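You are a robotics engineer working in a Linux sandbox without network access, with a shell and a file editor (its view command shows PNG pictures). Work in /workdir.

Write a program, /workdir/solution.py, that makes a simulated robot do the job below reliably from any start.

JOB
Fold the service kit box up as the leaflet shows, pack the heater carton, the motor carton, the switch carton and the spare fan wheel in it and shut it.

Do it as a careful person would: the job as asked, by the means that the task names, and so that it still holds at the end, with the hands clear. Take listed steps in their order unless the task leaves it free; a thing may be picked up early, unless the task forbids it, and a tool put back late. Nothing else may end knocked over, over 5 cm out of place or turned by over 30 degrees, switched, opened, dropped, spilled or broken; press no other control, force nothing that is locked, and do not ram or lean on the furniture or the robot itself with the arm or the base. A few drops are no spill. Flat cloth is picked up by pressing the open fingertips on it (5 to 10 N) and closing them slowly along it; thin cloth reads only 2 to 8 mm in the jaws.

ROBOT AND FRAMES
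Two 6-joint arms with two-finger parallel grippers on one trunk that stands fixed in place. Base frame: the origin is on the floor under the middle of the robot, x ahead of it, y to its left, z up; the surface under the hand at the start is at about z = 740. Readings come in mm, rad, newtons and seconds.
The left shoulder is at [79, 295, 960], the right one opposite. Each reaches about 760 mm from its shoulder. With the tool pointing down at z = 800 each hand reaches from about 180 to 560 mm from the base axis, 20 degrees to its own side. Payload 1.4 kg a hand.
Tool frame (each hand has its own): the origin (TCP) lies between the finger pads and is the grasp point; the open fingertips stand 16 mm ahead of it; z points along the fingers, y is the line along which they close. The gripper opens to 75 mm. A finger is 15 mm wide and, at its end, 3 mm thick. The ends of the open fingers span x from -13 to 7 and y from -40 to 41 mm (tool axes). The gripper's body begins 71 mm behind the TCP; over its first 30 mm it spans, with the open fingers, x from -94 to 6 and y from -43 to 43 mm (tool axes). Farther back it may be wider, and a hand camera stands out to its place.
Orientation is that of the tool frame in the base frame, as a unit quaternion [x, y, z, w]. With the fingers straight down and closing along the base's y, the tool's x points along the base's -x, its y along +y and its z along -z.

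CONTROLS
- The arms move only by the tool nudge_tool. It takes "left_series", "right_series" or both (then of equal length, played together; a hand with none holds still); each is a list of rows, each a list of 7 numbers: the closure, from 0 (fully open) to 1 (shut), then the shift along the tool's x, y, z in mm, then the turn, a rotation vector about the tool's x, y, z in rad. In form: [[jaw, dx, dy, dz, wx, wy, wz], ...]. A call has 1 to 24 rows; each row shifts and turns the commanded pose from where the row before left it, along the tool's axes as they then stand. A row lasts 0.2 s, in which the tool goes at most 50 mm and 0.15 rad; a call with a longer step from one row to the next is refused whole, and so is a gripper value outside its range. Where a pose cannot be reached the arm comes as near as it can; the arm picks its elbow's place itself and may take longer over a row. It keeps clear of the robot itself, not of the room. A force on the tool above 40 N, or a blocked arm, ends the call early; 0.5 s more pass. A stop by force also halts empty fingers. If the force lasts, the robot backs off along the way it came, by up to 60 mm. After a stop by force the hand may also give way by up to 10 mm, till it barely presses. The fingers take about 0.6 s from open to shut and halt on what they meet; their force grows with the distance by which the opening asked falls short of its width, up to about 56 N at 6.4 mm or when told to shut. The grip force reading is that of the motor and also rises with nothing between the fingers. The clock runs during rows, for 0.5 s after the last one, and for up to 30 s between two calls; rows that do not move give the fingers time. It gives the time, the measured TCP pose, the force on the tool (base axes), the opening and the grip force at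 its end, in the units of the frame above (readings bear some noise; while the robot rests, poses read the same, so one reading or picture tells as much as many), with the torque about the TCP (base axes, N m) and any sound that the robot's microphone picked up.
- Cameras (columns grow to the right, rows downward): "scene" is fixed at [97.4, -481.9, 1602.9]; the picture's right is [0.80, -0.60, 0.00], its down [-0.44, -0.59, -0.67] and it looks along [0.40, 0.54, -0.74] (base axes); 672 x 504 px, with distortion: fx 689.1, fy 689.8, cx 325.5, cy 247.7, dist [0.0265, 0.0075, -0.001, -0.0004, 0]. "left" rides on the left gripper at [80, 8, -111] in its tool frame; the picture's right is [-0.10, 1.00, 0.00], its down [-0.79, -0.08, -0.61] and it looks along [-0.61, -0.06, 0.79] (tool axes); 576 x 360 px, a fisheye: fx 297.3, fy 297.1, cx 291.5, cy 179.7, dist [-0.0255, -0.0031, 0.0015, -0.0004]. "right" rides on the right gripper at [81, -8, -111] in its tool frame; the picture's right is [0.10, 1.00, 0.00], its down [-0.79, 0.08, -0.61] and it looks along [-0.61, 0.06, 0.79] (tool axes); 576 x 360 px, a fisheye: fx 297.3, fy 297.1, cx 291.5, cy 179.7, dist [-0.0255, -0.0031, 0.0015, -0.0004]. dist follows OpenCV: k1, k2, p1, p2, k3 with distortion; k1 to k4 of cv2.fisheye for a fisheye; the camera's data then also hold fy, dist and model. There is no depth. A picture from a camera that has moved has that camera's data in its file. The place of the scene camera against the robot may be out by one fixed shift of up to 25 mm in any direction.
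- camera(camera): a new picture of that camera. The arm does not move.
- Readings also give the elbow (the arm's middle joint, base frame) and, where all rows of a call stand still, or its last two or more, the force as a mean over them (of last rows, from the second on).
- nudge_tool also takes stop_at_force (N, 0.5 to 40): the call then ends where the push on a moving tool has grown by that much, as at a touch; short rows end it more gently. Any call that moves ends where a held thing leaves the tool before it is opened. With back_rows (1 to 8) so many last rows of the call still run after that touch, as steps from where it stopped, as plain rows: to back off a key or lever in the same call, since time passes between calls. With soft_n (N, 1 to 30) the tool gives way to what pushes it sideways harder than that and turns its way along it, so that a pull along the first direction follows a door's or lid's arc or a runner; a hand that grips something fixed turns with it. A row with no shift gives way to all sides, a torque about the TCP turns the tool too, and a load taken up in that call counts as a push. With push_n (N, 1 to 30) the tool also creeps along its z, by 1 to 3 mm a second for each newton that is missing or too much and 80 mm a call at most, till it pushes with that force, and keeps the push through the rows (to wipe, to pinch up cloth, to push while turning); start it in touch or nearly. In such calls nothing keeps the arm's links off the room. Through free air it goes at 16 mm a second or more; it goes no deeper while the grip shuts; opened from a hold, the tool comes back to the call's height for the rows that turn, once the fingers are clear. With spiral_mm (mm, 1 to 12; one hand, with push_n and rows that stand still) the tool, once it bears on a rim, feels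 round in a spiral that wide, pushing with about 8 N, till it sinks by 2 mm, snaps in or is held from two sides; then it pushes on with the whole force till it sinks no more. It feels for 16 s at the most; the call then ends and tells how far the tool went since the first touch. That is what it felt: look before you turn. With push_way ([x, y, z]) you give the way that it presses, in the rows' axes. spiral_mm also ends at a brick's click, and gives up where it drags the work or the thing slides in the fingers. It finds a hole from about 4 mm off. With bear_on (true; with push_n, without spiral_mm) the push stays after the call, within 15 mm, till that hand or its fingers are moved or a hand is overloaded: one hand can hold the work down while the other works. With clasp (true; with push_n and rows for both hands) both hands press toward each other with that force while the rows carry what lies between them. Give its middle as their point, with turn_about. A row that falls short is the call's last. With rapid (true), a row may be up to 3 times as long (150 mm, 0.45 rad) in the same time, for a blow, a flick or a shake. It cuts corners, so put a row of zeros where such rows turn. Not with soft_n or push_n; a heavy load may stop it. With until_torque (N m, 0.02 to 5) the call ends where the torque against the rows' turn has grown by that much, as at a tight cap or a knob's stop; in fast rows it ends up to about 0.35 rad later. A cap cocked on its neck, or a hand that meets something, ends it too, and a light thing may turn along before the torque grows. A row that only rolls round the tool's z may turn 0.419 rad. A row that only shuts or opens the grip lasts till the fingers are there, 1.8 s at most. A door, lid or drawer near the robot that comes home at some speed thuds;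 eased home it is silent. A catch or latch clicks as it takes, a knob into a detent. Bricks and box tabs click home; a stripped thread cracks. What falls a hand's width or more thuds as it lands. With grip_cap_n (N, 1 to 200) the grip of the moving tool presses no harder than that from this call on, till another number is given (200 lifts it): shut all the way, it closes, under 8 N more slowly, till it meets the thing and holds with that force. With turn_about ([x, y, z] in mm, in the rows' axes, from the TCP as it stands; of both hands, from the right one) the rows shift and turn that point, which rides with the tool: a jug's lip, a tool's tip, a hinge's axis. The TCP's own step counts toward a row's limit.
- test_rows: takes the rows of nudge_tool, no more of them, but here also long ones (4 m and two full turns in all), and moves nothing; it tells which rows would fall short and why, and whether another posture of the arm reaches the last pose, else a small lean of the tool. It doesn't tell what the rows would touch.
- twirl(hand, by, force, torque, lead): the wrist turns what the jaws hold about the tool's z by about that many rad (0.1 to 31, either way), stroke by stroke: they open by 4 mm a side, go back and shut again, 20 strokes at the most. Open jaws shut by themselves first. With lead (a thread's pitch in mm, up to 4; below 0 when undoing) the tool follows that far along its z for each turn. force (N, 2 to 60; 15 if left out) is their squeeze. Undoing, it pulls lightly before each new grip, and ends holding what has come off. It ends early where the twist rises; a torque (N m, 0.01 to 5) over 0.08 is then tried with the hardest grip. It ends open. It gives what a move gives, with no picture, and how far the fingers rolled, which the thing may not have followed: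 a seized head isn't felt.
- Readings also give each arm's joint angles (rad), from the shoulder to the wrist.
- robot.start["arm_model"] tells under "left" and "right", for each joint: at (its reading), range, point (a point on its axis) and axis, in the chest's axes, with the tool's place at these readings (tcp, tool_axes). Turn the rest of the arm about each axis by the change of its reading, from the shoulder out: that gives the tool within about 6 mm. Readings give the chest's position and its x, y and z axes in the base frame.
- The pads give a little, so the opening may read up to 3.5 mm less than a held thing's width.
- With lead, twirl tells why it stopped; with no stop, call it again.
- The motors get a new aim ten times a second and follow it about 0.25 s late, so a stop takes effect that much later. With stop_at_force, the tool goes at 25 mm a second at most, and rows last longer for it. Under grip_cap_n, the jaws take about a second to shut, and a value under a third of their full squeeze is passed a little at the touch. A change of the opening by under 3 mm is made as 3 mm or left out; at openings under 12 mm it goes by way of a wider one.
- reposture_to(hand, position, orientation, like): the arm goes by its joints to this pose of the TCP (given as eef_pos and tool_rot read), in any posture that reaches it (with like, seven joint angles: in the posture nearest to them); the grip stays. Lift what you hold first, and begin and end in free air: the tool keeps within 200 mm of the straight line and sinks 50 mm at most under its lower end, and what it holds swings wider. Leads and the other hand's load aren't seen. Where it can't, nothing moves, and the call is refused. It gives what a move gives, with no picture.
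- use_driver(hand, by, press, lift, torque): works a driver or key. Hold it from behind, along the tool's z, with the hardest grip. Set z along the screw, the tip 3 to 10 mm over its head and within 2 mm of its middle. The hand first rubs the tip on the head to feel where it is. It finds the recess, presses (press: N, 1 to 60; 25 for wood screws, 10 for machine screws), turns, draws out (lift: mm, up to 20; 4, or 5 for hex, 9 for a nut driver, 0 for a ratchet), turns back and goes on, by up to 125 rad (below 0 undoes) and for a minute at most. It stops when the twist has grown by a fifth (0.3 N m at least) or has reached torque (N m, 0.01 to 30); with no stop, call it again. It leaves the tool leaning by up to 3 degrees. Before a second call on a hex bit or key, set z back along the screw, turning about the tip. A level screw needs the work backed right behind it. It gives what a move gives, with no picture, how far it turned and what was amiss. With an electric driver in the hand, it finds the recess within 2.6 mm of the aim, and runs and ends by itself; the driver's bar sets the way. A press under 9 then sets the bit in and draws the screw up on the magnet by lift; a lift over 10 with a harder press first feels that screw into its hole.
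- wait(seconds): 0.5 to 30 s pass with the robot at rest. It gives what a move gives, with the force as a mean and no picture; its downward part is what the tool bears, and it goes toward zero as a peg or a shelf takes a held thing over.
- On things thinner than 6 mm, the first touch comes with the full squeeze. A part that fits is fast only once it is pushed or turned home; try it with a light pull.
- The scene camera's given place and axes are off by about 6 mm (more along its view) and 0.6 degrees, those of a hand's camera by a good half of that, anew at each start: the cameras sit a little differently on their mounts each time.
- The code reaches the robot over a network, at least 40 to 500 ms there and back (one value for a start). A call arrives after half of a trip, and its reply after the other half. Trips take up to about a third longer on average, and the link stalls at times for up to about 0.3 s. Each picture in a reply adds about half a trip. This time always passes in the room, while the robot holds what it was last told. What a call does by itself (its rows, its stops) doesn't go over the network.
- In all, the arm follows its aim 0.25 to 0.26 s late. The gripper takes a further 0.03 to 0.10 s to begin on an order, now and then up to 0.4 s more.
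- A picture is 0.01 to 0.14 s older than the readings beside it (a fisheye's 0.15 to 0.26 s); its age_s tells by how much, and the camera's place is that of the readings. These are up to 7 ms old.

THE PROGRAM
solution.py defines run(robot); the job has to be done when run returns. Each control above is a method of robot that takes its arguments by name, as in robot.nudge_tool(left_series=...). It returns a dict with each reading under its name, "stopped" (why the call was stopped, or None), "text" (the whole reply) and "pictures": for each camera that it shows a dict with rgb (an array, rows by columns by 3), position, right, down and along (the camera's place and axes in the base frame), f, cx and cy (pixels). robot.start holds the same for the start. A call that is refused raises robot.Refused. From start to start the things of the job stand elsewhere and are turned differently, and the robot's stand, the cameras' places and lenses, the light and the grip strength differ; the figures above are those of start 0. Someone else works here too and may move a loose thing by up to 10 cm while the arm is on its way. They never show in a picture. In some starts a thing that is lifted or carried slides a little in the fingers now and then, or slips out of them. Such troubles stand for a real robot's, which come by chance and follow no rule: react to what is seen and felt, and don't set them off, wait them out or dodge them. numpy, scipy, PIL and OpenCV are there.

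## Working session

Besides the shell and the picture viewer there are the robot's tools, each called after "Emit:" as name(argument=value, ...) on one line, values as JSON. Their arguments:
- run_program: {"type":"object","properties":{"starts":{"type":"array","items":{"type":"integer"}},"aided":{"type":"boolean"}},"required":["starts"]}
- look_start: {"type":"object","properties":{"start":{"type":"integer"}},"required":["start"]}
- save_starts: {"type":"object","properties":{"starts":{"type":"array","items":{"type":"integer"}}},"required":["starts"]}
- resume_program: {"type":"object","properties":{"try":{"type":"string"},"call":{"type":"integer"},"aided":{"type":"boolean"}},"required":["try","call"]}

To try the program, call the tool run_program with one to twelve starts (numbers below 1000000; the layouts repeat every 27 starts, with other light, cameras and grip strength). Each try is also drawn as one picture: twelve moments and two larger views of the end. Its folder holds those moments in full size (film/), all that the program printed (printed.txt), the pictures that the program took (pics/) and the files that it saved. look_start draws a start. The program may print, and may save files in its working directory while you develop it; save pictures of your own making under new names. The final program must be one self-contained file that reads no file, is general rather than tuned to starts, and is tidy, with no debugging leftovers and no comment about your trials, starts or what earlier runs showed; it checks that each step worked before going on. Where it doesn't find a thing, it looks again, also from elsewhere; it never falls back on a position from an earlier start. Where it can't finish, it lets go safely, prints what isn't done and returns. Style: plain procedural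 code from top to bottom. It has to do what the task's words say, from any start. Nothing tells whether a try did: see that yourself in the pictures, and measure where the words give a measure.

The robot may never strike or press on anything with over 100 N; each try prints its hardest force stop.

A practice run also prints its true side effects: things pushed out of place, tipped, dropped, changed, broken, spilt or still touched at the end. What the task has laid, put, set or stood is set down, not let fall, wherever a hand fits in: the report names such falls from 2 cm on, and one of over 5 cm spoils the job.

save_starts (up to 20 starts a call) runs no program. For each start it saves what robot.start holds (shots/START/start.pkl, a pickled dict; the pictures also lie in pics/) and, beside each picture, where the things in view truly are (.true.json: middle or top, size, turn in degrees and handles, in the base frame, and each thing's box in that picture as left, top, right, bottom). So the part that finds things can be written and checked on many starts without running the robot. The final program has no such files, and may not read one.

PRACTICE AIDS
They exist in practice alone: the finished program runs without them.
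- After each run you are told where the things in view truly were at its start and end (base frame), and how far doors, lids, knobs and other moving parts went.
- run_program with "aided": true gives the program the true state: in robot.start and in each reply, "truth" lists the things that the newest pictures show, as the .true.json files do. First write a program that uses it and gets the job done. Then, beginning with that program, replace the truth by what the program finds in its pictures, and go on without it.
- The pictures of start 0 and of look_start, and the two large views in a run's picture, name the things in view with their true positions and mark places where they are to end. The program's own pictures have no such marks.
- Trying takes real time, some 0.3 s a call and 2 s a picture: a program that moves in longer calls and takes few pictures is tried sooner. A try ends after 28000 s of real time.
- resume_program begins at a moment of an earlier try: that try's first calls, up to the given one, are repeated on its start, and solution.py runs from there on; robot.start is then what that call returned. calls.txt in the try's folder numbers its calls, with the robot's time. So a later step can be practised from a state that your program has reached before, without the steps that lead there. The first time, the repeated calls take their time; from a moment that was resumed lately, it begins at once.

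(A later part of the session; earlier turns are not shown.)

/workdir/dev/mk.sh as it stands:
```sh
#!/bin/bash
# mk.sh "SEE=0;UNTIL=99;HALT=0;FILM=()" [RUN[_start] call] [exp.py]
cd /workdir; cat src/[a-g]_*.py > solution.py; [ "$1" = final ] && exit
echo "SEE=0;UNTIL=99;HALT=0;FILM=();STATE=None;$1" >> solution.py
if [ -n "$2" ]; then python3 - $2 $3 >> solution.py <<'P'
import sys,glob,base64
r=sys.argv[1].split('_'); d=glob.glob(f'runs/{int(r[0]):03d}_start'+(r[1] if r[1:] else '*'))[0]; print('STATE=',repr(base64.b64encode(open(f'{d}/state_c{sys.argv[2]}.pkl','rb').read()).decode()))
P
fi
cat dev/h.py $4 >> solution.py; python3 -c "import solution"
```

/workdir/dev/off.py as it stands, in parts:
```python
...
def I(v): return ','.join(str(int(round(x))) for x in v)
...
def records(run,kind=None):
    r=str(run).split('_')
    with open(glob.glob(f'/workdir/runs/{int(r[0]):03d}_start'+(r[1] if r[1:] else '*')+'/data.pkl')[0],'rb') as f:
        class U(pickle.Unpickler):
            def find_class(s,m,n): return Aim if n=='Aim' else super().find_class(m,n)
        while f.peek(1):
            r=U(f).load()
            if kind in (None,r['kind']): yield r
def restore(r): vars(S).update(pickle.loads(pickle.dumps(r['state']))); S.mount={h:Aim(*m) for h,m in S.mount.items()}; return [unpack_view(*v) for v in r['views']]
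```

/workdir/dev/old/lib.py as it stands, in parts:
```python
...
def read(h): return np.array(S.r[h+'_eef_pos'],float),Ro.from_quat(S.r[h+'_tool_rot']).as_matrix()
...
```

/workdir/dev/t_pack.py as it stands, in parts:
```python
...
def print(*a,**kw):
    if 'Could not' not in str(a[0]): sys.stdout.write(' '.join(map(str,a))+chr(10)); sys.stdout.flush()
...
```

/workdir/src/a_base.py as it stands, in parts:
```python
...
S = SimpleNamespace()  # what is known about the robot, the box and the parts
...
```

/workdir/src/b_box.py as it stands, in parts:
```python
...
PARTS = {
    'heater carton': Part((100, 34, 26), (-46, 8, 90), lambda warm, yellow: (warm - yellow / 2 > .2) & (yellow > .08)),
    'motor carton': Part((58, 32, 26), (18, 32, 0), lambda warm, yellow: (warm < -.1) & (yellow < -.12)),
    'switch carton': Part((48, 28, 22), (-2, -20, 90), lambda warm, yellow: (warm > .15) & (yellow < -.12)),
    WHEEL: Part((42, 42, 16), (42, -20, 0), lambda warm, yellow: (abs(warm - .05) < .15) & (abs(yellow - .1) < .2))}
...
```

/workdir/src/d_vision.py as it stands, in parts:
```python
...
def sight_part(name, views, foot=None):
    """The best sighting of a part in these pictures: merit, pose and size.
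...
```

```bash
cd /workdir; cat dev/t_box.py | head -20; timeout 250 python3 dev/t_box.py 122_22 2>&1 | tail -8; timeout 250 python3 - <<'E'
exec(open('/workdir/dev/off.py').read())
n=0
for r in records('119_22','part'):
    v=restore(r); S.sizes={n:p.size for n,p in PARTS.items()}
    m,p,_=sight_part(r['name'],v); print(r['name'],round(m,2),None if p is None else I(p),None if r['tparts'][r['name']] is None else I(r['tparts'][r['name']])); n+=1
    if n>5: break
E
```

```text
# t_box.py RUN_start [filter] : replays the recorded looks
exec(open('/workdir/dev/off.py').read())
import os
exec(os.environ.get('PATCH',''))
E={'look':[], 'review':[]}; A={'look':[], 'review':[]}; bad=[]; t=time.time()
for run in sys.argv[1].split(','):
  for r in records(run,'box'):
    if r['tpose'] is None: continue
    views=restore(r); S.latched=bool(r['state'].get('latched')); kind='look' if len(views)==1 else 'review'
    if kind=='review' and os.environ.get('K')=='look': last=r['tangles']; continue
    if 'ratchet' in r['where'] and r['unsure'] and kind=='look': S.angles[r['unsure'][0]]=last.get(r['unsure'][0],0)+12
    last=r['tangles']; S.parts={}; see_box(views,r['unsure']); d=np.r_[S.pose[:2]-r['tpose'][:2],wrap(S.pose[2]-r['tpose'][2])]; E[kind].append(d)
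    for n in r['unsure']:
        if n in r['tangles']:
            e=S.angles[n]-r['tangles'][n]; A[kind].append(e)
            if abs(e)>8: bad.append(f"{run}#{r['n']}:{n}={S.angles[n]:.0f}/{r['tangles'][n]:.0f}")
    if abs(d).max()>7: bad.append(f"{run}#{r['n']}:{I(d)}")
for k in E:
    if E[k]: e=np.array(E[k]); print(k,len(e),'mean',e.mean(0).round(1),'rms',np.sqrt((e**2).mean(0)).round(2),'med',np.median(abs(e),0).round(2),'angle med',np.median(np.abs(A[k])).round(1),'p90',np.percentile(np.abs(A[k]),90).round(1))
print(*bad,f'{time.time()-t:.0f}s')
                       quantiles=q,
    ...<2 lines>...
                       out=out,
                       weights=wgt)
    slices_having_nans = np.isnan(arr[-1, ...])
                                  ~~~^^^^^^^^^
IndexError: index -1 is out of bounds for axis 0 with size 0
heater carton 0.67 454,271,740,91 446,270,740,-89
motor carton 0.77 660,213,740,66 651,211,740,-115
switch carton 0.85 510,-368,740,107 506,-365,740,104
spare fan wheel 0.61 591,-414,740,4 588,-410,740,-56
heater carton 0.92 450,267,740,90 446,270,740,-89
heater carton 0.93 450,267,740,91 446,270,740,-89
```

```bash
cd /workdir; dev/mk.sh final; rm -rf /tmp/src_124; cp -r src /tmp/src_124; md5sum solution.py
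```

```text
c44c9a6091d71ad78e7fd3bd1cef84d3  solution.py
```

Emit:
run_program(starts=[119,123,126,132,134,108,115,133,110,117], aided=false)

```text
start 119: the program ran to its end; ended at 1753 s after 984 calls; force stops 0; side effects: none; picture: runs/124_start119/film.png
truly, at the start (base frame, mm): service kit box middle [476.0, 96.0, 741.0], turned -149.0 degrees; heater carton middle [379.0, 539.0, 753.0], turned -112.0 degrees; service kit box inside top [477.0, 95.0, 743.0], turned -149.0 degrees; motor carton middle [506.0, 407.0, 753.0], turned 155.0 degrees; switch carton middle [343.0, -269.0, 751.0], turned 163.0 degrees; spare fan wheel middle [380.0, -144.0, 748.0], turned 146.0 degrees; service kit box inner wall middle [400.0, 224.0, 741.0], turned to 0.0 degrees (shut 90.0, open 0.0); service kit box right side middle [381.0, 39.0, 741.0], turned to -0.0 degrees (shut 90.0, open 0.0); service kit box wall top middle [414.0, 201.0, 741.0], turned to -0.0 degrees (shut 90.0, open 0.0); service kit box right front ear middle [332.0, 121.0, 741.0], turned to -0.0 degrees (shut 90.0, open 0.0); service kit box right back ear middle [429.0, -41.0, 741.0], turned to 0.0 degrees (shut 90.0, open 0.0); service kit box front wall middle [428.0, 177.0, 741.0], turned to -0.0 degrees (shut 90.0, open 0.0); service kit box left front ear middle [523.0, 235.0, 741.0], turned to -0.0 degrees (shut 90.0, open 0.0); service kit box right lid wing middle [485.0, -114.0, 741.0], turned to 0.0 degrees (shut 90.0, open 0.0); service kit box back wall middle [524.0, 16.0, 741.0], turned to -0.0 degrees (shut 90.0, open 0.0); service kit box left side middle [572.0, 153.0, 741.0], turned to -0.0 degrees (shut 90.0, open 0.0)
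truly, at the end (base frame, mm): service kit box wall top middle [410.0, 123.0, 791.0], turned to 84.1 degrees (shut 90.0, open 0.0); service kit box front wall middle [410.0, 126.0, 766.0], turned to 89.4 degrees (shut 90.0, open 0.0); service kit box inner wall middle [410.0, 119.0, 767.0], turned to 95.0 degrees (shut 90.0, open 0.0); yellow banded nozzle middle [320.0, -500.0, 763.0], turned -90.0 degrees; service kit box right side middle [320.0, 62.0, 766.0], turned to 89.7 degrees (shut 90.0, open 0.0); service kit box right lid wing middle [327.0, 57.0, 769.0], turned to 98.8 degrees (shut 90.0, open 0.0); service kit box lid middle [406.0, 50.0, 787.0], turned to 95.3 degrees (shut 90.0, open 0.0); blue banded nozzle middle [395.0, -540.0, 767.0], turned -90.0 degrees; service kit box left side middle [493.0, 52.0, 766.0], turned to 89.8 degrees (shut 90.0, open 0.0); service kit box back wall middle [402.0, -13.0, 766.0], turned to 87.7 degrees (shut 90.0, open 0.0); red banded nozzle middle [320.0, -580.0, 767.0], turned -90.0 degrees; green banded nozzle middle [395.0, -630.0, 770.0], turned -90.0 degrees; nozzle holder middle [530.0, -590.0, 754.0], turned -90.0 degrees; white banded nozzle middle [320.0, -660.0, 770.0], turned -90.0 degrees
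truly, parts that move: service kit box inner wall turns from 90 (shut) to 0 (open) degrees: 0 at the start, 0 to 124.7 on the way, 95 at the end; service kit box right side turns from 90 (shut) to 0 (open) degrees: -0 at the start, -0 to 123.5 on the way, 89.7 at the end; service kit box wall top turns from 90 (shut) to 0 (open) degrees: -0 at the start, -0.2 to 89.4 on the way, 84.1 at the end; service kit box right front ear turns from 90 (shut) to 0 (open) degrees: -0 at the start, -1.1 to 155.6 on the way, 89.6 at the end; service kit box right back ear turns from 90 (shut) to 0 (open) degrees: 0 at the start, -1 to 172 on the way, 89.5 at the end; service kit box front wall turns from 90 (shut) to 0 (open) degrees: -0 at the start, -0.2 to 91.1 on the way, 89.4 at the end; service kit box left front ear turns from 90 (shut) to 0 (open) degrees: -0 at the start, -1.2 to 158.2 on the way, 89.6 at the end; service kit box right lid wing turns from 90 (shut) to 0 (open) degrees: 0 at the start, 0 to 172 on the way, 98.8 at the end
The box is folded, packed and shut.

start 123: the program ran to its end; ended at 2031 s after 1128 calls; force stops 0; side effects: none; picture: runs/124_start123/film.png
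truly, at the start (base frame, mm): service kit box middle [455.0, -31.0, 741.0], turned 157.0 degrees; heater carton middle [677.0, 142.0, 753.0], turned -161.0 degrees; service kit box inside top [454.0, -33.0, 743.0], turned 157.0 degrees; motor carton middle [319.0, 290.0, 753.0], turned -105.0 degrees; switch carton middle [545.0, -570.0, 751.0], turned -120.0 degrees; spare fan wheel middle [292.0, -404.0, 748.0], turned -169.0 degrees; service kit box lid middle [384.0, -199.0, 741.0], turned to -0.0 degrees (shut 90.0, open 0.0); service kit box right lid wing middle [291.0, -163.0, 741.0], turned to 0.0 degrees (shut 90.0, open 0.0); service kit box lid flap middle [352.0, -277.0, 741.0], turned to 0.0 degrees (shut 90.0, open 0.0); service kit box back wall middle [419.0, -118.0, 741.0], turned to -0.0 degrees (shut 90.0, open 0.0); service kit box right back ear middle [317.0, -74.0, 741.0], turned to 0.0 degrees (shut 90.0, open 0.0); service kit box left lid wing middle [476.0, -241.0, 741.0], turned to 0.0 degrees (shut 90.0, open 0.0); service kit box left back ear middle [521.0, -160.0, 741.0], turned to 0.0 degrees (shut 90.0, open 0.0); service kit box right side middle [353.0, 12.0, 741.0], turned to -0.0 degrees (shut 90.0, open 0.0); service kit box left side middle [558.0, -75.0, 741.0], turned to -0.0 degrees (shut 90.0, open 0.0); service kit box front wall middle [492.0, 55.0, 741.0], turned to -0.0 degrees (shut 90.0, open 0.0)
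truly, at the end (base frame, mm): service kit box middle [402.0, 55.0, 741.0], turned 178.0 degrees; service kit box wall top middle [405.0, 121.0, 791.0], turned to 83.7 degrees (shut 90.0, open 0.0); service kit box front wall middle [405.0, 124.0, 766.0], turned to 89.4 degrees (shut 90.0, open 0.0); service kit box inner wall middle [405.0, 117.0, 767.0], turned to 95.4 degrees (shut 90.0, open 0.0); service kit box right side middle [316.0, 58.0, 766.0], turned to 89.8 degrees (shut 90.0, open 0.0); service kit box right lid wing middle [323.0, 53.0, 769.0], turned to 99.1 degrees (shut 90.0, open 0.0); service kit box lid middle [402.0, 48.0, 787.0], turned to 95.3 degrees (shut 90.0, open 0.0); service kit box left side middle [489.0, 51.0, 766.0], turned to 89.8 degrees (shut 90.0, open 0.0); service kit box back wall middle [400.0, -15.0, 766.0], turned to 87.7 degrees (shut 90.0, open 0.0)
truly, parts that move: service kit box lid turns from 90 (shut) to 0 (open) degrees: -0 at the start, -1.8 to 95.3 on the way, 95.3 at the end; service kit box right lid wing turns from 90 (shut) to 0 (open) degrees: 0 at the start, 0 to 172 on the way, 99.1 at the end; service kit box lid flap turns from 90 (shut) to 0 (open) degrees: 0 at the start, 0 to 118.4 on the way, 84.4 at the end; service kit box back wall turns from 90 (shut) to 0 (open) degrees: -0 at the start, -1.4 to 90.6 on the way, 87.7 at the end; service kit box right back ear turns from 90 (shut) to 0 (open) degrees: 0 at the start, -0.8 to 172 on the way, 89.6 at the end; service kit box left lid wing turns from 90 (shut) to 0 (open) degrees: 0 at the start, 0 to 172 on the way, 97.4 at the end; service kit box left back ear turns from 90 (shut) to 0 (open) degrees: 0 at the start, -1.7 to 161.8 on the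 way, 89.7 at the end; service kit box right side turns from 90 (shut) to 0 (open) degrees: -0 at the start, -0 to 124 on the way, 89.8 at the end
Could not lock the front wall this time: the inner wall did not come down
Could not lock the front wall this time: the inner wall did not come down
Could not pack the heater carton this time: stopped in row 6 (left hand): the held thing left the tool; the commanded pose is now the measured one
The box is folded, packed and shut.

start 126: the program ran to its end; ended at 1941 s after 1040 calls; force stops 0; side effects: none; picture: runs/124_start126/film.png
truly, at the start (base frame, mm): service kit box middle [337.0, 145.0, 741.0], turned 139.0 degrees; heater carton middle [315.0, 459.0, 753.0], turned -169.0 degrees; service kit box inside top [336.0, 143.0, 743.0], turned 139.0 degrees; motor carton middle [564.0, 453.0, 753.0], turned 35.0 degrees; switch carton middle [408.0, -160.0, 751.0], turned -38.0 degrees; spare fan wheel middle [532.0, -163.0, 748.0], turned 121.0 degrees; service kit box left lid wing middle [293.0, -61.0, 741.0], turned to 0.0 degrees (shut 90.0, open 0.0); service kit box lid middle [219.0, 6.0, 741.0], turned to -0.0 degrees (shut 90.0, open 0.0); service kit box left back ear middle [361.0, 2.0, 741.0], turned to 0.0 degrees (shut 90.0, open 0.0); service kit box back wall middle [276.0, 74.0, 741.0], turned to -0.0 degrees (shut 90.0, open 0.0); service kit box lid flap middle [164.0, -57.0, 741.0], turned to 0.0 degrees (shut 90.0, open 0.0); service kit box right lid wing middle [140.0, 70.0, 741.0], turned to 0.0 degrees (shut 90.0, open 0.0); service kit box left side middle [422.0, 72.0, 741.0], turned to -0.0 degrees (shut 90.0, open 0.0); service kit box right back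 ear middle [192.0, 146.0, 741.0], turned to 0.0 degrees (shut 90.0, open 0.0); service kit box right front ear middle [315.0, 289.0, 741.0], turned to -0.0 degrees (shut 90.0, open 0.0); service kit box right side middle [253.0, 217.0, 741.0], turned to 0.0 degrees (shut 90.0, open 0.0)
truly, at the end (base frame, mm): service kit box wall top middle [409.0, 128.0, 791.0], turned to 83.6 degrees (shut 90.0, open 0.0); service kit box front wall middle [409.0, 131.0, 766.0], turned to 89.4 degrees (shut 90.0, open 0.0); service kit box inner wall middle [408.0, 124.0, 767.0], turned to 95.5 degrees (shut 90.0, open 0.0); yellow banded nozzle middle [270.0, -500.0, 763.0], turned -90.0 degrees; service kit box right side middle [317.0, 68.0, 766.0], turned to 89.7 degrees (shut 90.0, open 0.0); service kit box right lid wing middle [325.0, 63.0, 769.0], turned to 99.1 degrees (shut 90.0, open 0.0); service kit box lid middle [403.0, 55.0, 787.0], turned to 95.3 degrees (shut 90.0, open 0.0); blue banded nozzle middle [345.0, -540.0, 767.0], turned -90.0 degrees; service kit box left side middle [490.0, 56.0, 766.0], turned to 89.8 degrees (shut 90.0, open 0.0); service kit box back wall middle [399.0, -8.0, 766.0], turned to 87.7 degrees (shut 90.0, open 0.0); red banded nozzle middle [270.0, -580.0, 767.0], turned -90.0 degrees; green banded nozzle middle [345.0, -630.0, 770.0], turned -90.0 degrees; nozzle holder middle [480.0, -590.0, 754.0], turned -90.0 degrees; white banded nozzle middle [270.0, -660.0, 770.0], turned -90.0 degrees
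truly, parts that move: service kit box left lid wing turns from 90 (shut) to 0 (open) degrees: 0 at the start, 0 to 172 on the way, 98.2 at the end; service kit box lid turns from 90 (shut) to 0 (open) degrees: -0 at the start, -1.8 to 95.3 on the way, 95.3 at the end; service kit box left back ear turns from 90 (shut) to 0 (open) degrees: 0 at the start, -1.4 to 163.7 on the way, 89.7 at the end; service kit box back wall turns from 90 (shut) to 0 (open) degrees: -0 at the start, -2.2 to 90.7 on the way, 87.7 at the end; service kit box lid flap turns from 90 (shut) to 0 (open) degrees: 0 at the start, 0 to 116.8 on the way, 84.4 at the end; service kit box right lid wing turns from 90 (shut) to 0 (open) degrees: 0 at the start, 0 to 172 on the way, 99.1 at the end; service kit box left side turns from 90 (shut) to 0 (open) degrees: -0 at the start, -0 to 134.3 on the way, 89.8 at the end; service kit box right back ear turns from 90 (shut) to 0 (open) degrees: 0 at the start, -1.6 to 172 on the way, 89.5 at the end
Could not lock the front wall this time: the inner wall did not come down
Could not pack the switch carton this time: the switch carton has been moved
The box is folded, packed and shut.

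start 132: the program ran to its end; ended at 1796 s after 979 calls; force stops 0; side effects: none; picture: runs/124_start132/film.png
truly, at the start (base frame, mm): service kit box middle [506.0, 156.0, 741.0], turned -177.0 degrees; heater carton middle [287.0, 259.0, 753.0], turned 127.0 degrees; service kit box inside top [506.0, 154.0, 743.0], turned -177.0 degrees; motor carton middle [503.0, 417.0, 753.0], turned 134.0 degrees; switch carton middle [625.0, -267.0, 751.0], turned -132.0 degrees; spare fan wheel middle [354.0, -341.0, 748.0], turned -115.0 degrees; service kit box right lid wing middle [415.0, -34.0, 741.0], turned to 0.0 degrees (shut 90.0, open 0.0); service kit box right back ear middle [400.0, 57.0, 741.0], turned to 0.0 degrees (shut 90.0, open 0.0); service kit box lid flap middle [519.0, -110.0, 741.0], turned to 0.0 degrees (shut 90.0, open 0.0); service kit box right side middle [395.0, 151.0, 741.0], turned to -0.0 degrees (shut 90.0, open 0.0); service kit box lid middle [515.0, -26.0, 741.0], turned to -0.0 degrees (shut 90.0, open 0.0); service kit box right front ear middle [391.0, 245.0, 741.0], turned to -0.0 degrees (shut 90.0, open 0.0); service kit box back wall middle [511.0, 62.0, 741.0], turned to -0.0 degrees (shut 90.0, open 0.0); service kit box front wall middle [502.0, 250.0, 741.0], turned to -0.0 degrees (shut 90.0, open 0.0); service kit box wall top middle [501.0, 277.0, 741.0], turned to -0.0 degrees (shut 90.0, open 0.0); service kit box left lid wing middle [616.0, -24.0, 741.0], turned to 0.0 degrees (shut 90.0, open 0.0)
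truly, at the end (base frame, mm): service kit box wall top middle [406.0, 122.0, 791.0], turned to 83.5 degrees (shut 90.0, open 0.0); service kit box front wall middle [406.0, 125.0, 766.0], turned to 89.4 degrees (shut 90.0, open 0.0); service kit box inner wall middle [406.0, 118.0, 767.0], turned to 95.6 degrees (shut 90.0, open 0.0); service kit box right side middle [316.0, 60.0, 766.0], turned to 89.6 degrees (shut 90.0, open 0.0); service kit box right lid wing middle [323.0, 55.0, 770.0], turned to 98.7 degrees (shut 90.0, open 0.0); service kit box lid middle [402.0, 49.0, 788.0], turned to 94.7 degrees (shut 90.0, open 0.0); service kit box back wall middle [399.0, -14.0, 766.0], turned to 87.6 degrees (shut 90.0, open 0.0); service kit box left side middle [489.0, 52.0, 766.0], turned to 89.7 degrees (shut 90.0, open 0.0); yellow banded nozzle middle [270.0, -600.0, 763.0], turned -90.0 degrees; blue banded nozzle middle [345.0, -640.0, 767.0], turned -90.0 degrees; red banded nozzle middle [270.0, -680.0, 767.0], turned -90.0 degrees
truly, parts that move: service kit box right lid wing turns from 90 (shut) to 0 (open) degrees: 0 at the start, 0 to 172 on the way, 98.7 at the end; service kit box right back ear turns from 90 (shut) to 0 (open) degrees: 0 at the start, -1 to 172 on the way, 89.5 at the end; service kit box lid flap turns from 90 (shut) to 0 (open) degrees: 0 at the start, 0 to 112.8 on the way, 85 at the end; service kit box right side turns from 90 (shut) to 0 (open) degrees: -0 at the start, -0 to 118.6 on the way, 89.6 at the end; service kit box lid turns from 90 (shut) to 0 (open) degrees: -0 at the start, -1.8 to 94.8 on the way, 94.7 at the end; service kit box right front ear turns from 90 (shut) to 0 (open) degrees: -0 at the start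, -1 to 153.9 on the way, 89.6 at the end; service kit box back wall turns from 90 (shut) to 0 (open) degrees: -0 at the start, -2.4 to 90.6 on the way, 87.6 at the end; service kit box front wall turns from 90 (shut) to 0 (open) degrees: -0 at the start, -0.4 to 92.5 on the way, 89.4 at the end
The box is folded, packed and shut.

start 134: the program ran to its end; ended at 2006 s after 1114 calls; force stops 0; side effects: none; picture: runs/124_start134/film.png
truly, at the start (base frame, mm): service kit box middle [411.0, 146.0, 741.0], turned -173.0 degrees; heater carton middle [345.0, 362.0, 753.0], turned -177.0 degrees; service kit box inside top [411.0, 144.0, 743.0], turned -173.0 degrees; motor carton middle [616.0, 331.0, 753.0], turned -78.0 degrees; switch carton middle [382.0, -192.0, 751.0], turned -148.0 degrees; spare fan wheel middle [296.0, -179.0, 748.0], turned 173.0 degrees; service kit box right back ear middle [312.0, 40.0, 741.0], turned to 0.0 degrees (shut 90.0, open 0.0); service kit box right lid wing middle [334.0, -50.0, 741.0], turned to 0.0 degrees (shut 90.0, open 0.0); service kit box right side middle [301.0, 133.0, 741.0], turned to 0.0 degrees (shut 90.0, open 0.0); service kit box right front ear middle [289.0, 227.0, 741.0], turned to -0.0 degrees (shut 90.0, open 0.0); service kit box lid middle [433.0, -35.0, 741.0], turned to -0.0 degrees (shut 90.0, open 0.0); service kit box back wall middle [422.0, 53.0, 741.0], turned to -0.0 degrees (shut 90.0, open 0.0); service kit box wall top middle [396.0, 267.0, 741.0], turned to -0.0 degrees (shut 90.0, open 0.0); service kit box front wall middle [400.0, 239.0, 741.0], turned to -0.0 degrees (shut 90.0, open 0.0); service kit box inner wall middle [393.0, 294.0, 741.0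], turned to -0.0 degrees (shut 90.0, open 0.0); service kit box lid flap middle [443.0, -118.0, 741.0], turned to 0.0 degrees (shut 90.0, open 0.0)
truly, at the end (base frame, mm): service kit box wall top middle [406.0, 126.0, 791.0], turned to 85.0 degrees (shut 90.0, open 0.0); service kit box front wall middle [406.0, 129.0, 766.0], turned to 89.4 degrees (shut 90.0, open 0.0); service kit box inner wall middle [406.0, 122.0, 767.0], turned to 94.1 degrees (shut 90.0, open 0.0); service kit box right side middle [318.0, 63.0, 766.0], turned to 89.7 degrees (shut 90.0, open 0.0); service kit box right lid wing middle [325.0, 57.0, 769.0], turned to 99.0 degrees (shut 90.0, open 0.0); service kit box lid middle [404.0, 53.0, 787.0], turned to 95.3 degrees (shut 90.0, open 0.0); yellow banded nozzle middle [320.0, -550.0, 763.0], turned -90.0 degrees; service kit box left side middle [491.0, 57.0, 766.0], turned to 89.8 degrees (shut 90.0, open 0.0); service kit box back wall middle [402.0, -10.0, 766.0], turned to 87.7 degrees (shut 90.0, open 0.0); blue banded nozzle middle [395.0, -590.0, 767.0], turned -90.0 degrees; red banded nozzle middle [320.0, -630.0, 767.0], turned -90.0 degrees; green banded nozzle middle [395.0, -680.0, 770.0], turned -90.0 degrees
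truly, parts that move: service kit box right back ear turns from 90 (shut) to 0 (open) degrees: 0 at the start, -1 to 172 on the way, 89.5 at the end; service kit box right lid wing turns from 90 (shut) to 0 (open) degrees: 0 at the start, 0 to 172 on the way, 99 at the end; service kit box right side turns from 90 (shut) to 0 (open) degrees: 0 at the start, 0 to 123.1 on the way, 89.7 at the end; service kit box right front ear turns from 90 (shut) to 0 (open) degrees: -0 at the start, -0.9 to 154.3 on the way, 89.6 at the end; service kit box lid turns from 90 (shut) to 0 (open) degrees: -0 at the start, -1.8 to 95.3 on the way, 95.3 at the end; service kit box back wall turns from 90 (shut) to 0 (open) degrees: -0 at the start, -1.5 to 90.7 on the way, 87.7 at the end; service kit box wall top turns from 90 (shut) to 0 (open) degrees: -0 at the start, -0.3 to 90.3 on the way, 85 at the end; service kit box front wall turns from 90 (shut) to 0 (open) degrees: -0 at the start, -0.1 to 94.1 on the way, 89.4 at the end
Could not lock the front wall this time: the inner wall did not come down
The box is folded, packed and shut.

start 108: the program ran to its end; ended at 1968 s after 953 calls; force stops 0; side effects: none; picture: runs/124_start108/film.png
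truly, at the start (base frame, mm): service kit box middle [467.0, 147.0, 741.0], turned 162.0 degrees; heater carton middle [605.0, 404.0, 753.0], turned 41.0 degrees; service kit box inside top [467.0, 146.0, 743.0], turned 162.0 degrees; motor carton middle [699.0, 86.0, 753.0], turned 119.0 degrees; switch carton middle [654.0, -62.0, 751.0], turned -114.0 degrees; spare fan wheel middle [519.0, -305.0, 748.0], turned -149.0 degrees; yellow banded nozzle middle [370.0, -550.0, 763.0], turned -90.0 degrees; service kit box right side middle [361.0, 182.0, 741.0], turned to 0.0 degrees (shut 90.0, open 0.0); service kit box right front ear middle [391.0, 272.0, 741.0], turned to -0.0 degrees (shut 90.0, open 0.0); service kit box right back ear middle [333.0, 94.0, 741.0], turned to 0.0 degrees (shut 90.0, open 0.0); red banded nozzle middle [370.0, -630.0, 767.0], turned -90.0 degrees; blue banded nozzle middle [445.0, -590.0, 767.0], turned -90.0 degrees; service kit box front wall middle [496.0, 236.0, 741.0], turned to -0.0 degrees (shut 90.0, open 0.0); service kit box wall top middle [505.0, 263.0, 741.0], turned to -0.0 degrees (shut 90.0, open 0.0); service kit box inner wall middle [514.0, 289.0, 741.0], turned to -0.0 degrees (shut 90.0, open 0.0); service kit box back wall middle [438.0, 58.0, 741.0], turned to -0.0 degrees (shut 90.0, open 0.0)
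truly, at the end (base frame, mm): service kit box middle [404.0, 55.0, 741.0], turned 177.0 degrees; service kit box wall top middle [407.0, 121.0, 791.0], turned to 83.2 degrees (shut 90.0, open 0.0); service kit box front wall middle [408.0, 124.0, 766.0], turned to 89.5 degrees (shut 90.0, open 0.0); service kit box inner wall middle [407.0, 117.0, 767.0], turned to 95.9 degrees (shut 90.0, open 0.0); service kit box right side middle [317.0, 60.0, 766.0], turned to 89.7 degrees (shut 90.0, open 0.0); service kit box right lid wing middle [325.0, 54.0, 769.0], turned to 99.7 degrees (shut 90.0, open 0.0); service kit box lid middle [403.0, 48.0, 787.0], turned to 95.3 degrees (shut 90.0, open 0.0); yellow banded nozzle middle [370.0, -550.0, 763.0], turned -90.0 degrees; service kit box back wall middle [400.0, -15.0, 766.0], turned to 87.7 degrees (shut 90.0, open 0.0); service kit box left side middle [490.0, 50.0, 766.0], turned to 89.8 degrees (shut 90.0, open 0.0); blue banded nozzle middle [445.0, -590.0, 767.0], turned -90.0 degrees; red banded nozzle middle [370.0, -630.0, 767.0], turned -90.0 degrees; green banded nozzle middle [445.0, -680.0, 770.0], turned -90.0 degrees
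truly, parts that move: service kit box right side turns from 90 (shut) to 0 (open) degrees: 0 at the start, 0 to 127.7 on the way, 89.7 at the end; service kit box right front ear turns from 90 (shut) to 0 (open) degrees: -0 at the start, -0.9 to 154.4 on the way, 89.6 at the end; service kit box right back ear turns from 90 (shut) to 0 (open) degrees: 0 at the start, -0.9 to 172 on the way, 89.5 at the end; service kit box front wall turns from 90 (shut) to 0 (open) degrees: -0 at the start, -0.2 to 91.7 on the way, 89.5 at the end; service kit box wall top turns from 90 (shut) to 0 (open) degrees: -0 at the start, -0.3 to 88.4 on the way, 83.2 at the end; service kit box inner wall turns from 90 (shut) to 0 (open) degrees: -0 at the start, -0 to 123.6 on the way, 95.9 at the end; service kit box back wall turns from 90 (shut) to 0 (open) degrees: -0 at the start, -2.8 to 90.7 on the way, 87.7 at the end; service kit box lid flap turns from 90 (shut) to 0 (open) degrees: 0 at the start, 0 to 109.2 on the way, 84.4 at the end
The box is folded, packed and shut.

start 115: the program ran to its end; ended at 1910 s after 1057 calls; force stops 0; side effects: none; picture: runs/124_start115/film.png
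truly, at the start (base frame, mm): service kit box middle [468.0, 103.0, 741.0], turned -165.0 degrees; heater carton middle [442.0, 449.0, 753.0], turned -112.0 degrees; service kit box inside top [468.0, 102.0, 743.0], turned -165.0 degrees; motor carton middle [761.0, 452.0, 753.0], turned -88.0 degrees; switch carton middle [412.0, -212.0, 751.0], turned -134.0 degrees; spare fan wheel middle [377.0, -316.0, 748.0], turned 142.0 degrees; service kit box right back ear middle [386.0, -16.0, 741.0], turned to 0.0 degrees (shut 90.0, open 0.0); service kit box right side middle [361.0, 74.0, 741.0], turned to -0.0 degrees (shut 90.0, open 0.0); service kit box right lid wing middle [420.0, -102.0, 741.0], turned to 0.0 degrees (shut 90.0, open 0.0); service kit box right front ear middle [336.0, 165.0, 741.0], turned to -0.0 degrees (shut 90.0, open 0.0); service kit box back wall middle [493.0, 13.0, 741.0], turned to -0.0 degrees (shut 90.0, open 0.0); service kit box lid middle [516.0, -73.0, 741.0], turned to -0.0 degrees (shut 90.0, open 0.0); service kit box lid flap middle [538.0, -154.0, 741.0], turned to 0.0 degrees (shut 90.0, open 0.0); service kit box front wall middle [443.0, 194.0, 741.0], turned to -0.0 degrees (shut 90.0, open 0.0); service kit box wall top middle [436.0, 221.0, 741.0], turned to -0.0 degrees (shut 90.0, open 0.0); service kit box inner wall middle [429.0, 247.0, 741.0], turned to 0.0 degrees (shut 90.0, open 0.0)
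truly, at the end (base frame, mm): service kit box middle [405.0, 55.0, 741.0], turned 178.0 degrees; service kit box wall top middle [407.0, 121.0, 791.0], turned to 84.0 degrees (shut 90.0, open 0.0); service kit box front wall middle [407.0, 124.0, 766.0], turned to 89.4 degrees (shut 90.0, open 0.0); service kit box inner wall middle [407.0, 117.0, 767.0], turned to 95.1 degrees (shut 90.0, open 0.0); yellow banded nozzle middle [370.0, -500.0, 763.0], turned -90.0 degrees; service kit box right side middle [318.0, 58.0, 766.0], turned to 89.7 degrees (shut 90.0, open 0.0); service kit box right lid wing middle [325.0, 53.0, 769.0], turned to 98.8 degrees (shut 90.0, open 0.0); service kit box lid middle [404.0, 48.0, 787.0], turned to 95.3 degrees (shut 90.0, open 0.0); blue banded nozzle middle [445.0, -540.0, 767.0], turned -90.0 degrees; service kit box back wall middle [402.0, -15.0, 766.0], turned to 87.7 degrees (shut 90.0, open 0.0); service kit box left side middle [491.0, 51.0, 766.0], turned to 89.8 degrees (shut 90.0, open 0.0); red banded nozzle middle [370.0, -580.0, 767.0], turned -90.0 degrees; green banded nozzle middle [445.0, -630.0, 770.0], turned -90.0 degrees; white banded nozzle middle [370.0, -660.0, 770.0], turned -90.0 degrees; nozzle holder middle [580.0, -590.0, 754.0], turned -90.0 degrees
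truly, parts that move: service kit box right back ear turns from 90 (shut) to 0 (open) degrees: 0 at the start, -2.5 to 172 on the way, 89.5 at the end; service kit box right side turns from 90 (shut) to 0 (open) degrees: -0 at the start, -0 to 126.2 on the way, 89.7 at the end; service kit box right lid wing turns from 90 (shut) to 0 (open) degrees: 0 at the start, 0 to 172 on the way, 98.8 at the end; service kit box right front ear turns from 90 (shut) to 0 (open) degrees: -0 at the start, -2.4 to 152.5 on the way, 89.6 at the end; service kit box back wall turns from 90 (shut) to 0 (open) degrees: -0 at the start, -7.3 to 90.7 on the way, 87.7 at the end; service kit box lid turns from 90 (shut) to 0 (open) degrees: -0 at the start, -1.9 to 95.3 on the way, 95.3 at the end; service kit box lid flap turns from 90 (shut) to 0 (open) degrees: 0 at the start, 0 to 123.8 on the way, 84.4 at the end; service kit box front wall turns from 90 (shut) to 0 (open) degrees: -0 at the start, -0.2 to 91 on the way, 89.4 at the end
Could not fold the far side this time: stopped in row 24 (left hand): the arm was blocked (hand on something outside); the commanded pose is now the measured one
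Could not fold the far side this time: stopped in row 4 (left hand): the arm was blocked (hand on something outside); the commanded pose is now the measured one
The box is folded, packed and shut.

start 133: the program ran to its end; ended at 1759 s after 1021 calls; force stops 0; side effects: none; picture: runs/124_start133/film.png
truly, at the start (base frame, mm): service kit box middle [519.0, 36.0, 741.0], turned 114.0 degrees; heater carton middle [375.0, 425.0, 753.0], turned 74.0 degrees; service kit box inside top [517.0, 35.0, 743.0], turned 114.0 degrees; motor carton middle [588.0, 378.0, 753.0], turned 171.0 degrees; switch carton middle [598.0, -238.0, 751.0], turned 86.0 degrees; spare fan wheel middle [324.0, -224.0, 748.0], turned -99.0 degrees; service kit box lid middle [352.0, -39.0, 741.0], turned to -0.0 degrees (shut 90.0, open 0.0); service kit box lid flap middle [276.0, -73.0, 741.0], turned to 0.0 degrees (shut 90.0, open 0.0); service kit box left lid wing middle [391.0, -131.0, 741.0], turned to 0.0 degrees (shut 90.0, open 0.0); service kit box right lid wing middle [309.0, 52.0, 741.0], turned to 0.0 degrees (shut 90.0, open 0.0); service kit box back wall middle [433.0, -2.0, 741.0], turned to -0.0 degrees (shut 90.0, open 0.0); service kit box right back ear middle [388.0, 99.0, 741.0], turned to 0.0 degrees (shut 90.0, open 0.0); service kit box right side middle [473.0, 137.0, 741.0], turned to 0.0 degrees (shut 90.0, open 0.0); service kit box left back ear middle [479.0, -103.0, 741.0], turned to 0.0 degrees (shut 90.0, open 0.0); service kit box right front ear middle [560.0, 176.0, 741.0], turned to -0.0 degrees (shut 90.0, open 0.0); service kit box left side middle [564.0, -66.0, 741.0], turned to -0.0 degrees (shut 90.0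, open 0.0)
truly, at the end (base frame, mm): service kit box wall top middle [407.0, 122.0, 791.0], turned to 83.7 degrees (shut 90.0, open 0.0); service kit box front wall middle [407.0, 125.0, 766.0], turned to 89.4 degrees (shut 90.0, open 0.0); service kit box inner wall middle [407.0, 118.0, 767.0], turned to 95.5 degrees (shut 90.0, open 0.0); service kit box right side middle [318.0, 59.0, 766.0], turned to 89.7 degrees (shut 90.0, open 0.0); service kit box right lid wing middle [325.0, 53.0, 769.0], turned to 98.7 degrees (shut 90.0, open 0.0); service kit box lid middle [404.0, 49.0, 787.0], turned to 95.3 degrees (shut 90.0, open 0.0); yellow banded nozzle middle [320.0, -550.0, 763.0], turned -90.0 degrees; service kit box back wall middle [402.0, -14.0, 766.0], turned to 87.7 degrees (shut 90.0, open 0.0); service kit box left side middle [491.0, 53.0, 766.0], turned to 89.8 degrees (shut 90.0, open 0.0); blue banded nozzle middle [395.0, -590.0, 767.0], turned -90.0 degrees; red banded nozzle middle [320.0, -630.0, 767.0], turned -90.0 degrees; green banded nozzle middle [395.0, -680.0, 770.0], turned -90.0 degrees
truly, parts that move: service kit box lid turns from 90 (shut) to 0 (open) degrees: -0 at the start, -1.8 to 95.3 on the way, 95.3 at the end; service kit box lid flap turns from 90 (shut) to 0 (open) degrees: 0 at the start, 0 to 117.5 on the way, 84.4 at the end; service kit box left lid wing turns from 90 (shut) to 0 (open) degrees: 0 at the start, 0 to 172 on the way, 98 at the end; service kit box right lid wing turns from 90 (shut) to 0 (open) degrees: 0 at the start, 0 to 172 on the way, 98.7 at the end; service kit box back wall turns from 90 (shut) to 0 (open) degrees: -0 at the start, -2.6 to 90.7 on the way, 87.7 at the end; service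 kit box right back ear turns from 90 (shut) to 0 (open) degrees: 0 at the start, -1.2 to 172 on the way, 89.5 at the end; service kit box right side turns from 90 (shut) to 0 (open) degrees: 0 at the start, 0 to 125.5 on the way, 89.7 at the end; service kit box left back ear turns from 90 (shut) to 0 (open) degrees: 0 at the start, -1.3 to 165.4 on the way, 89.7 at the end
The box is folded, packed and shut.

start 110: the program ran to its end; ended at 2106 s after 1057 calls; force stops 0; side effects: none; picture: runs/124_start110/film.png
truly, at the start (base frame, mm): service kit box middle [456.0, -67.0, 741.0], turned -170.0 degrees; heater carton middle [696.0, 70.0, 753.0], turned -30.0 degrees; service kit box inside top [456.0, -69.0, 743.0], turned -170.0 degrees; motor carton middle [268.0, 73.0, 753.0], turned 128.0 degrees; switch carton middle [260.0, -146.0, 751.0], turned -55.0 degrees; spare fan wheel middle [301.0, -318.0, 748.0], turned -27.0 degrees; service kit box right front ear middle [330.0, 8.0, 741.0], turned to -0.0 degrees (shut 90.0, open 0.0); service kit box right back ear middle [362.0, -177.0, 741.0], turned to 0.0 degrees (shut 90.0, open 0.0); service kit box right side middle [346.0, -86.0, 741.0], turned to -0.0 degrees (shut 90.0, open 0.0); service kit box inner wall middle [431.0, 80.0, 741.0], turned to 0.0 degrees (shut 90.0, open 0.0); service kit box wall top middle [435.0, 53.0, 741.0], turned to -0.0 degrees (shut 90.0, open 0.0); service kit box front wall middle [440.0, 26.0, 741.0], turned to -0.0 degrees (shut 90.0, open 0.0); service kit box right lid wing middle [388.0, -266.0, 741.0], turned to 0.0 degrees (shut 90.0, open 0.0); service kit box back wall middle [471.0, -159.0, 741.0], turned to -0.0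 degrees (shut 90.0, open 0.0); service kit box lid middle [486.0, -247.0, 741.0], turned to -0.0 degrees (shut 90.0, open 0.0); service kit box left front ear middle [549.0, 45.0, 741.0], turned to -0.0 degrees (shut 90.0, open 0.0)
truly, at the end (base frame, mm): service kit box middle [401.0, 54.0, 741.0], turned 177.0 degrees; service kit box wall top middle [404.0, 120.0, 791.0], turned to 84.3 degrees (shut 90.0, open 0.0); service kit box front wall middle [404.0, 123.0, 766.0], turned to 89.4 degrees (shut 90.0, open 0.0); service kit box inner wall middle [404.0, 116.0, 767.0], turned to 94.8 degrees (shut 90.0, open 0.0); service kit box right side middle [314.0, 59.0, 766.0], turned to 89.7 degrees (shut 90.0, open 0.0); service kit box right lid wing middle [322.0, 54.0, 769.0], turned to 99.6 degrees (shut 90.0, open 0.0); service kit box lid middle [400.0, 47.0, 787.0], turned to 95.3 degrees (shut 90.0, open 0.0); service kit box back wall middle [397.0, -16.0, 766.0], turned to 87.7 degrees (shut 90.0, open 0.0); service kit box left side middle [487.0, 49.0, 766.0], turned to 89.8 degrees (shut 90.0, open 0.0); leaflet middle [731.0, -216.0, 873.0], turned -97.0 degrees
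truly, parts that move: service kit box right front ear turns from 90 (shut) to 0 (open) degrees: -0 at the start, -1.1 to 146.5 on the way, 89.6 at the end; service kit box right back ear turns from 90 (shut) to 0 (open) degrees: 0 at the start, -1.1 to 172 on the way, 89.4 at the end; service kit box right side turns from 90 (shut) to 0 (open) degrees: -0 at the start, -0 to 121.2 on the way, 89.7 at the end; service kit box inner wall turns from 90 (shut) to 0 (open) degrees: 0 at the start, 0 to 122.2 on the way, 94.8 at the end; service kit box wall top turns from 90 (shut) to 0 (open) degrees: -0 at the start, -0.4 to 89.5 on the way, 84.3 at the end; service kit box front wall turns from 90 (shut) to 0 (open) degrees: -0 at the start, -0.4 to 92.8 on the way, 89.4 at the end; service kit box right lid wing turns from 90 (shut) to 0 (open) degrees: 0 at the start, 0 to 172 on the way, 99.6 at the end; service kit box back wall turns from 90 (shut) to 0 (open) degrees: -0 at the start, -2.2 to 90.8 on the way, 87.7 at the end
Could not fold the far side this time: stopped in row 24 (right hand): the arm was blocked (hand on something outside); the commanded pose is now the measured one
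Could not pack the spare fan wheel this time: the spare fan wheel has been moved
The box is folded, packed and shut.

start 117: the program ran to its end; ended at 1811 s after 1010 calls; force stops 0; side effects: none; picture: runs/124_start117/film.png
truly, at the start (base frame, mm): service kit box middle [484.0, -34.0, 741.0], turned -152.0 degrees; heater carton middle [422.0, 252.0, 753.0], turned -146.0 degrees; service kit box inside top [485.0, -36.0, 743.0], turned -152.0 degrees; motor carton middle [713.0, 84.0, 753.0], turned 162.0 degrees; switch carton middle [432.0, -364.0, 751.0], turned 141.0 degrees; spare fan wheel middle [401.0, -283.0, 748.0], turned -90.0 degrees; service kit box right back ear middle [431.0, -169.0, 741.0], turned to 0.0 degrees (shut 90.0, open 0.0); service kit box right side middle [387.0, -87.0, 741.0], turned to 0.0 degrees (shut 90.0, open 0.0); service kit box right front ear middle [342.0, -4.0, 741.0], turned to -0.0 degrees (shut 90.0, open 0.0); service kit box inner wall middle [413.0, 97.0, 741.0], turned to -0.0 degrees (shut 90.0, open 0.0); service kit box right lid wing middle [484.0, -245.0, 741.0], turned to 0.0 degrees (shut 90.0, open 0.0); service kit box wall top middle [426.0, 72.0, 741.0], turned to -0.0 degrees (shut 90.0, open 0.0); service kit box front wall middle [440.0, 48.0, 741.0], turned to -0.0 degrees (shut 90.0, open 0.0); service kit box back wall middle [529.0, -117.0, 741.0], turned to -0.0 degrees (shut 90.0, open 0.0); service kit box lid middle [571.0, -195.0, 741.0], turned to -0.0 degrees (shut 90.0, open 0.0); service kit box left front ear middle [537.0, 102.0, 741.0], turned to -0.0 degrees (shut 90.0, open 0.0)
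truly, at the end (base frame, mm): service kit box wall top middle [406.0, 125.0, 791.0], turned to 84.2 degrees (shut 90.0, open 0.0); service kit box front wall middle [407.0, 128.0, 766.0], turned to 89.4 degrees (shut 90.0, open 0.0); service kit box inner wall middle [406.0, 121.0, 767.0], turned to 95.0 degrees (shut 90.0, open 0.0); service kit box right side middle [317.0, 62.0, 766.0], turned to 89.7 degrees (shut 90.0, open 0.0); service kit box right lid wing middle [324.0, 57.0, 769.0], turned to 98.8 degrees (shut 90.0, open 0.0); service kit box lid middle [403.0, 52.0, 787.0], turned to 95.3 degrees (shut 90.0, open 0.0); service kit box left side middle [490.0, 55.0, 766.0], turned to 89.8 degrees (shut 90.0, open 0.0); service kit box back wall middle [401.0, -11.0, 766.0], turned to 87.7 degrees (shut 90.0, open 0.0)
truly, parts that move: service kit box right back ear turns from 90 (shut) to 0 (open) degrees: 0 at the start, -1.1 to 172 on the way, 89.5 at the end; service kit box right side turns from 90 (shut) to 0 (open) degrees: 0 at the start, 0 to 122.8 on the way, 89.7 at the end; service kit box right front ear turns from 90 (shut) to 0 (open) degrees: -0 at the start, -1.1 to 152.5 on the way, 89.6 at the end; service kit box inner wall turns from 90 (shut) to 0 (open) degrees: -0 at the start, -0 to 122.5 on the way, 95 at the end; service kit box right lid wing turns from 90 (shut) to 0 (open) degrees: 0 at the start, 0 to 172 on the way, 98.8 at the end; service kit box wall top turns from 90 (shut) to 0 (open) degrees: -0 at the start, -0.4 to 88.7 on the way, 84.2 at the end; service kit box front wall turns from 90 (shut) to 0 (open) degrees: -0 at the start, -0.1 to 92.4 on the way, 89.4 at the end; service kit box back wall turns from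 90 (shut) to 0 (open) degrees: -0 at the start, -0.9 to 90.6 on the way, 87.7 at the end
The box is folded, packed and shut.
```

```bash
cd /workdir; md5sum solution.py runs/124_start119/solution.py; tail -75 runs/124_start119/calls.txt | tr '\n' ';' | cut -c1-1800; echo; ls runs/124_start119/pics | grep png | tail -22 | tr '\n' ' '; ls runs/124_start119/film
```

```text
c44c9a6091d71ad78e7fd3bd1cef84d3  solution.py
c44c9a6091d71ad78e7fd3bd1cef84d3  runs/124_start119/solution.py
910 1633.8 s nudge_tool;911 1635.2 s nudge_tool;912 1640.6 s nudge_tool;913 1643.6 s nudge_tool;914 1644.6 s wait;915 1644.7 s camera;916 1646.2 s nudge_tool;917 1647.7 s nudge_tool;918 1648.7 s nudge_tool;919 1649.5 s nudge_tool;920 1650.6 s nudge_tool;921 1653.0 s nudge_tool;922 1654.0 s wait;923 1654.1 s camera;924 1658.6 s nudge_tool;925 1660.0 s nudge_tool;926 1660.7 s reposture_to;927 1661.8 s wait;928 1661.8 s camera;929 1662.9 s wait;930 1663.0 s camera;931 1663.4 s test_rows;932 1665.2 s nudge_tool;933 1666.3 s wait;934 1666.3 s camera;935 1668.7 s nudge_tool;936 1669.8 s nudge_tool;937 1670.6 s nudge_tool;938 1670.7 s test_rows;939 1673.7 s nudge_tool;940 1674.7 s wait;941 1674.8 s camera;942 1677.0 s nudge_tool;943 1679.6 s nudge_tool;944 1684.1 s nudge_tool;945 1688.9 s nudge_tool;946 1690.0 s wait;947 1690.0 s camera;948 1690.6 s test_rows;949 1692.9 s nudge_tool;950 1695.5 s nudge_tool;951 1700.7 s nudge_tool;952 1702.4 s nudge_tool;953 1704.0 s nudge_tool;954 1705.6 s nudge_tool;955 1706.9 s nudge_tool;956 1708.8 s nudge_tool;957 1710.0 s nudge_tool;958 1713.5 s nudge_tool;959 1714.5 s nudge_tool;960 1715.5 s wait;961 1715.6 s camera;962 1717.0 s nudge_tool;963 1719.0 s nudge_tool;964 1720.5 s nudge_tool;965 1722.1 s nudge_tool;966 1723.2 s nudge_tool;967 1724.8 s nudge_tool;968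 1726.6 s nudge_tool;969 1728.2 s nudge_tool;970 1729.5 s nudge_tool;971 1733.1 s nudge_tool;972 1734.3 s nudge_tool;973 1739.6 s nudge_tool;974 1741.0 s nudge_tool;975 1743.6 s nudge_tool;976 1745.4 s nudge_tool;977 1746.1 s reposture_to;978 1747.7 s nudge_tool;979 1749.7 s nudge_tool;980 1750.5 s reposture_to;981 1751.5 s wait;982 1751.6 s camera;983 1752.7 s wait;984 1752.7 s camera;

892_left.png 900_left.png 905_left.png 907_right.png 911_left.png 914_left.png 921_left.png 929_left.png 934_left.png 936_right.png 941_right.png 944_right.png 951_right.png 959_right.png 964_left.png 966_right.png 971_right.png 974_right.png 981_right.png 989_right.png 994_left.png 997_right.png 00_0s.png
01_48s.png
02_95s.png
03_155s.png
04_252s.png
05_393s.png
06_644s.png
07_801s.png
08_987s.png
09_1216s.png
10_1500s.png
11_1753s.png
```

```bash
cd /workdir; cat > dev/m_end.py <<'E'
import sys,glob,cv2,numpy as np,os
runs=sorted(glob.glob('runs/123_*')+glob.glob('runs/124_*'))
def tiles(idx):
    T=[]
    for r in runs:
        p=sorted(glob.glob(r+'/pics/*.png'),key=lambda f:int(os.path.basename(f).split('_')[0]))
        im=cv2.imread(p[idx]); cv2.putText(im,r[9:]+' '+os.path.basename(p[idx]),(5,350),0,.7,(0,255,255),2); T.append(im)
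    T+= [0*T[0]]*(12-len(T))
    return np.vstack([np.hstack(T[i:i+3]) for i in range(0,12,3)])
cv2.imwrite('v/end_a.png',tiles(int(sys.argv[1])))
T=[]
for r in runs:
    im=cv2.imread(sorted(glob.glob(r+'/film/*.png'))[-1]); im=cv2.resize(im,(560,420)); cv2.putText(im,r[9:],(5,410),0,.7,(0,255,255),2); T.append(im)
T+= [0*T[0]]*(12-len(T)); cv2.imwrite('v/end_b.png',np.vstack([np.hstack(T[i:i+3]) for i in range(0,12,3)]))
E
python3 dev/m_end.py -6
```

```text
(no output)
```

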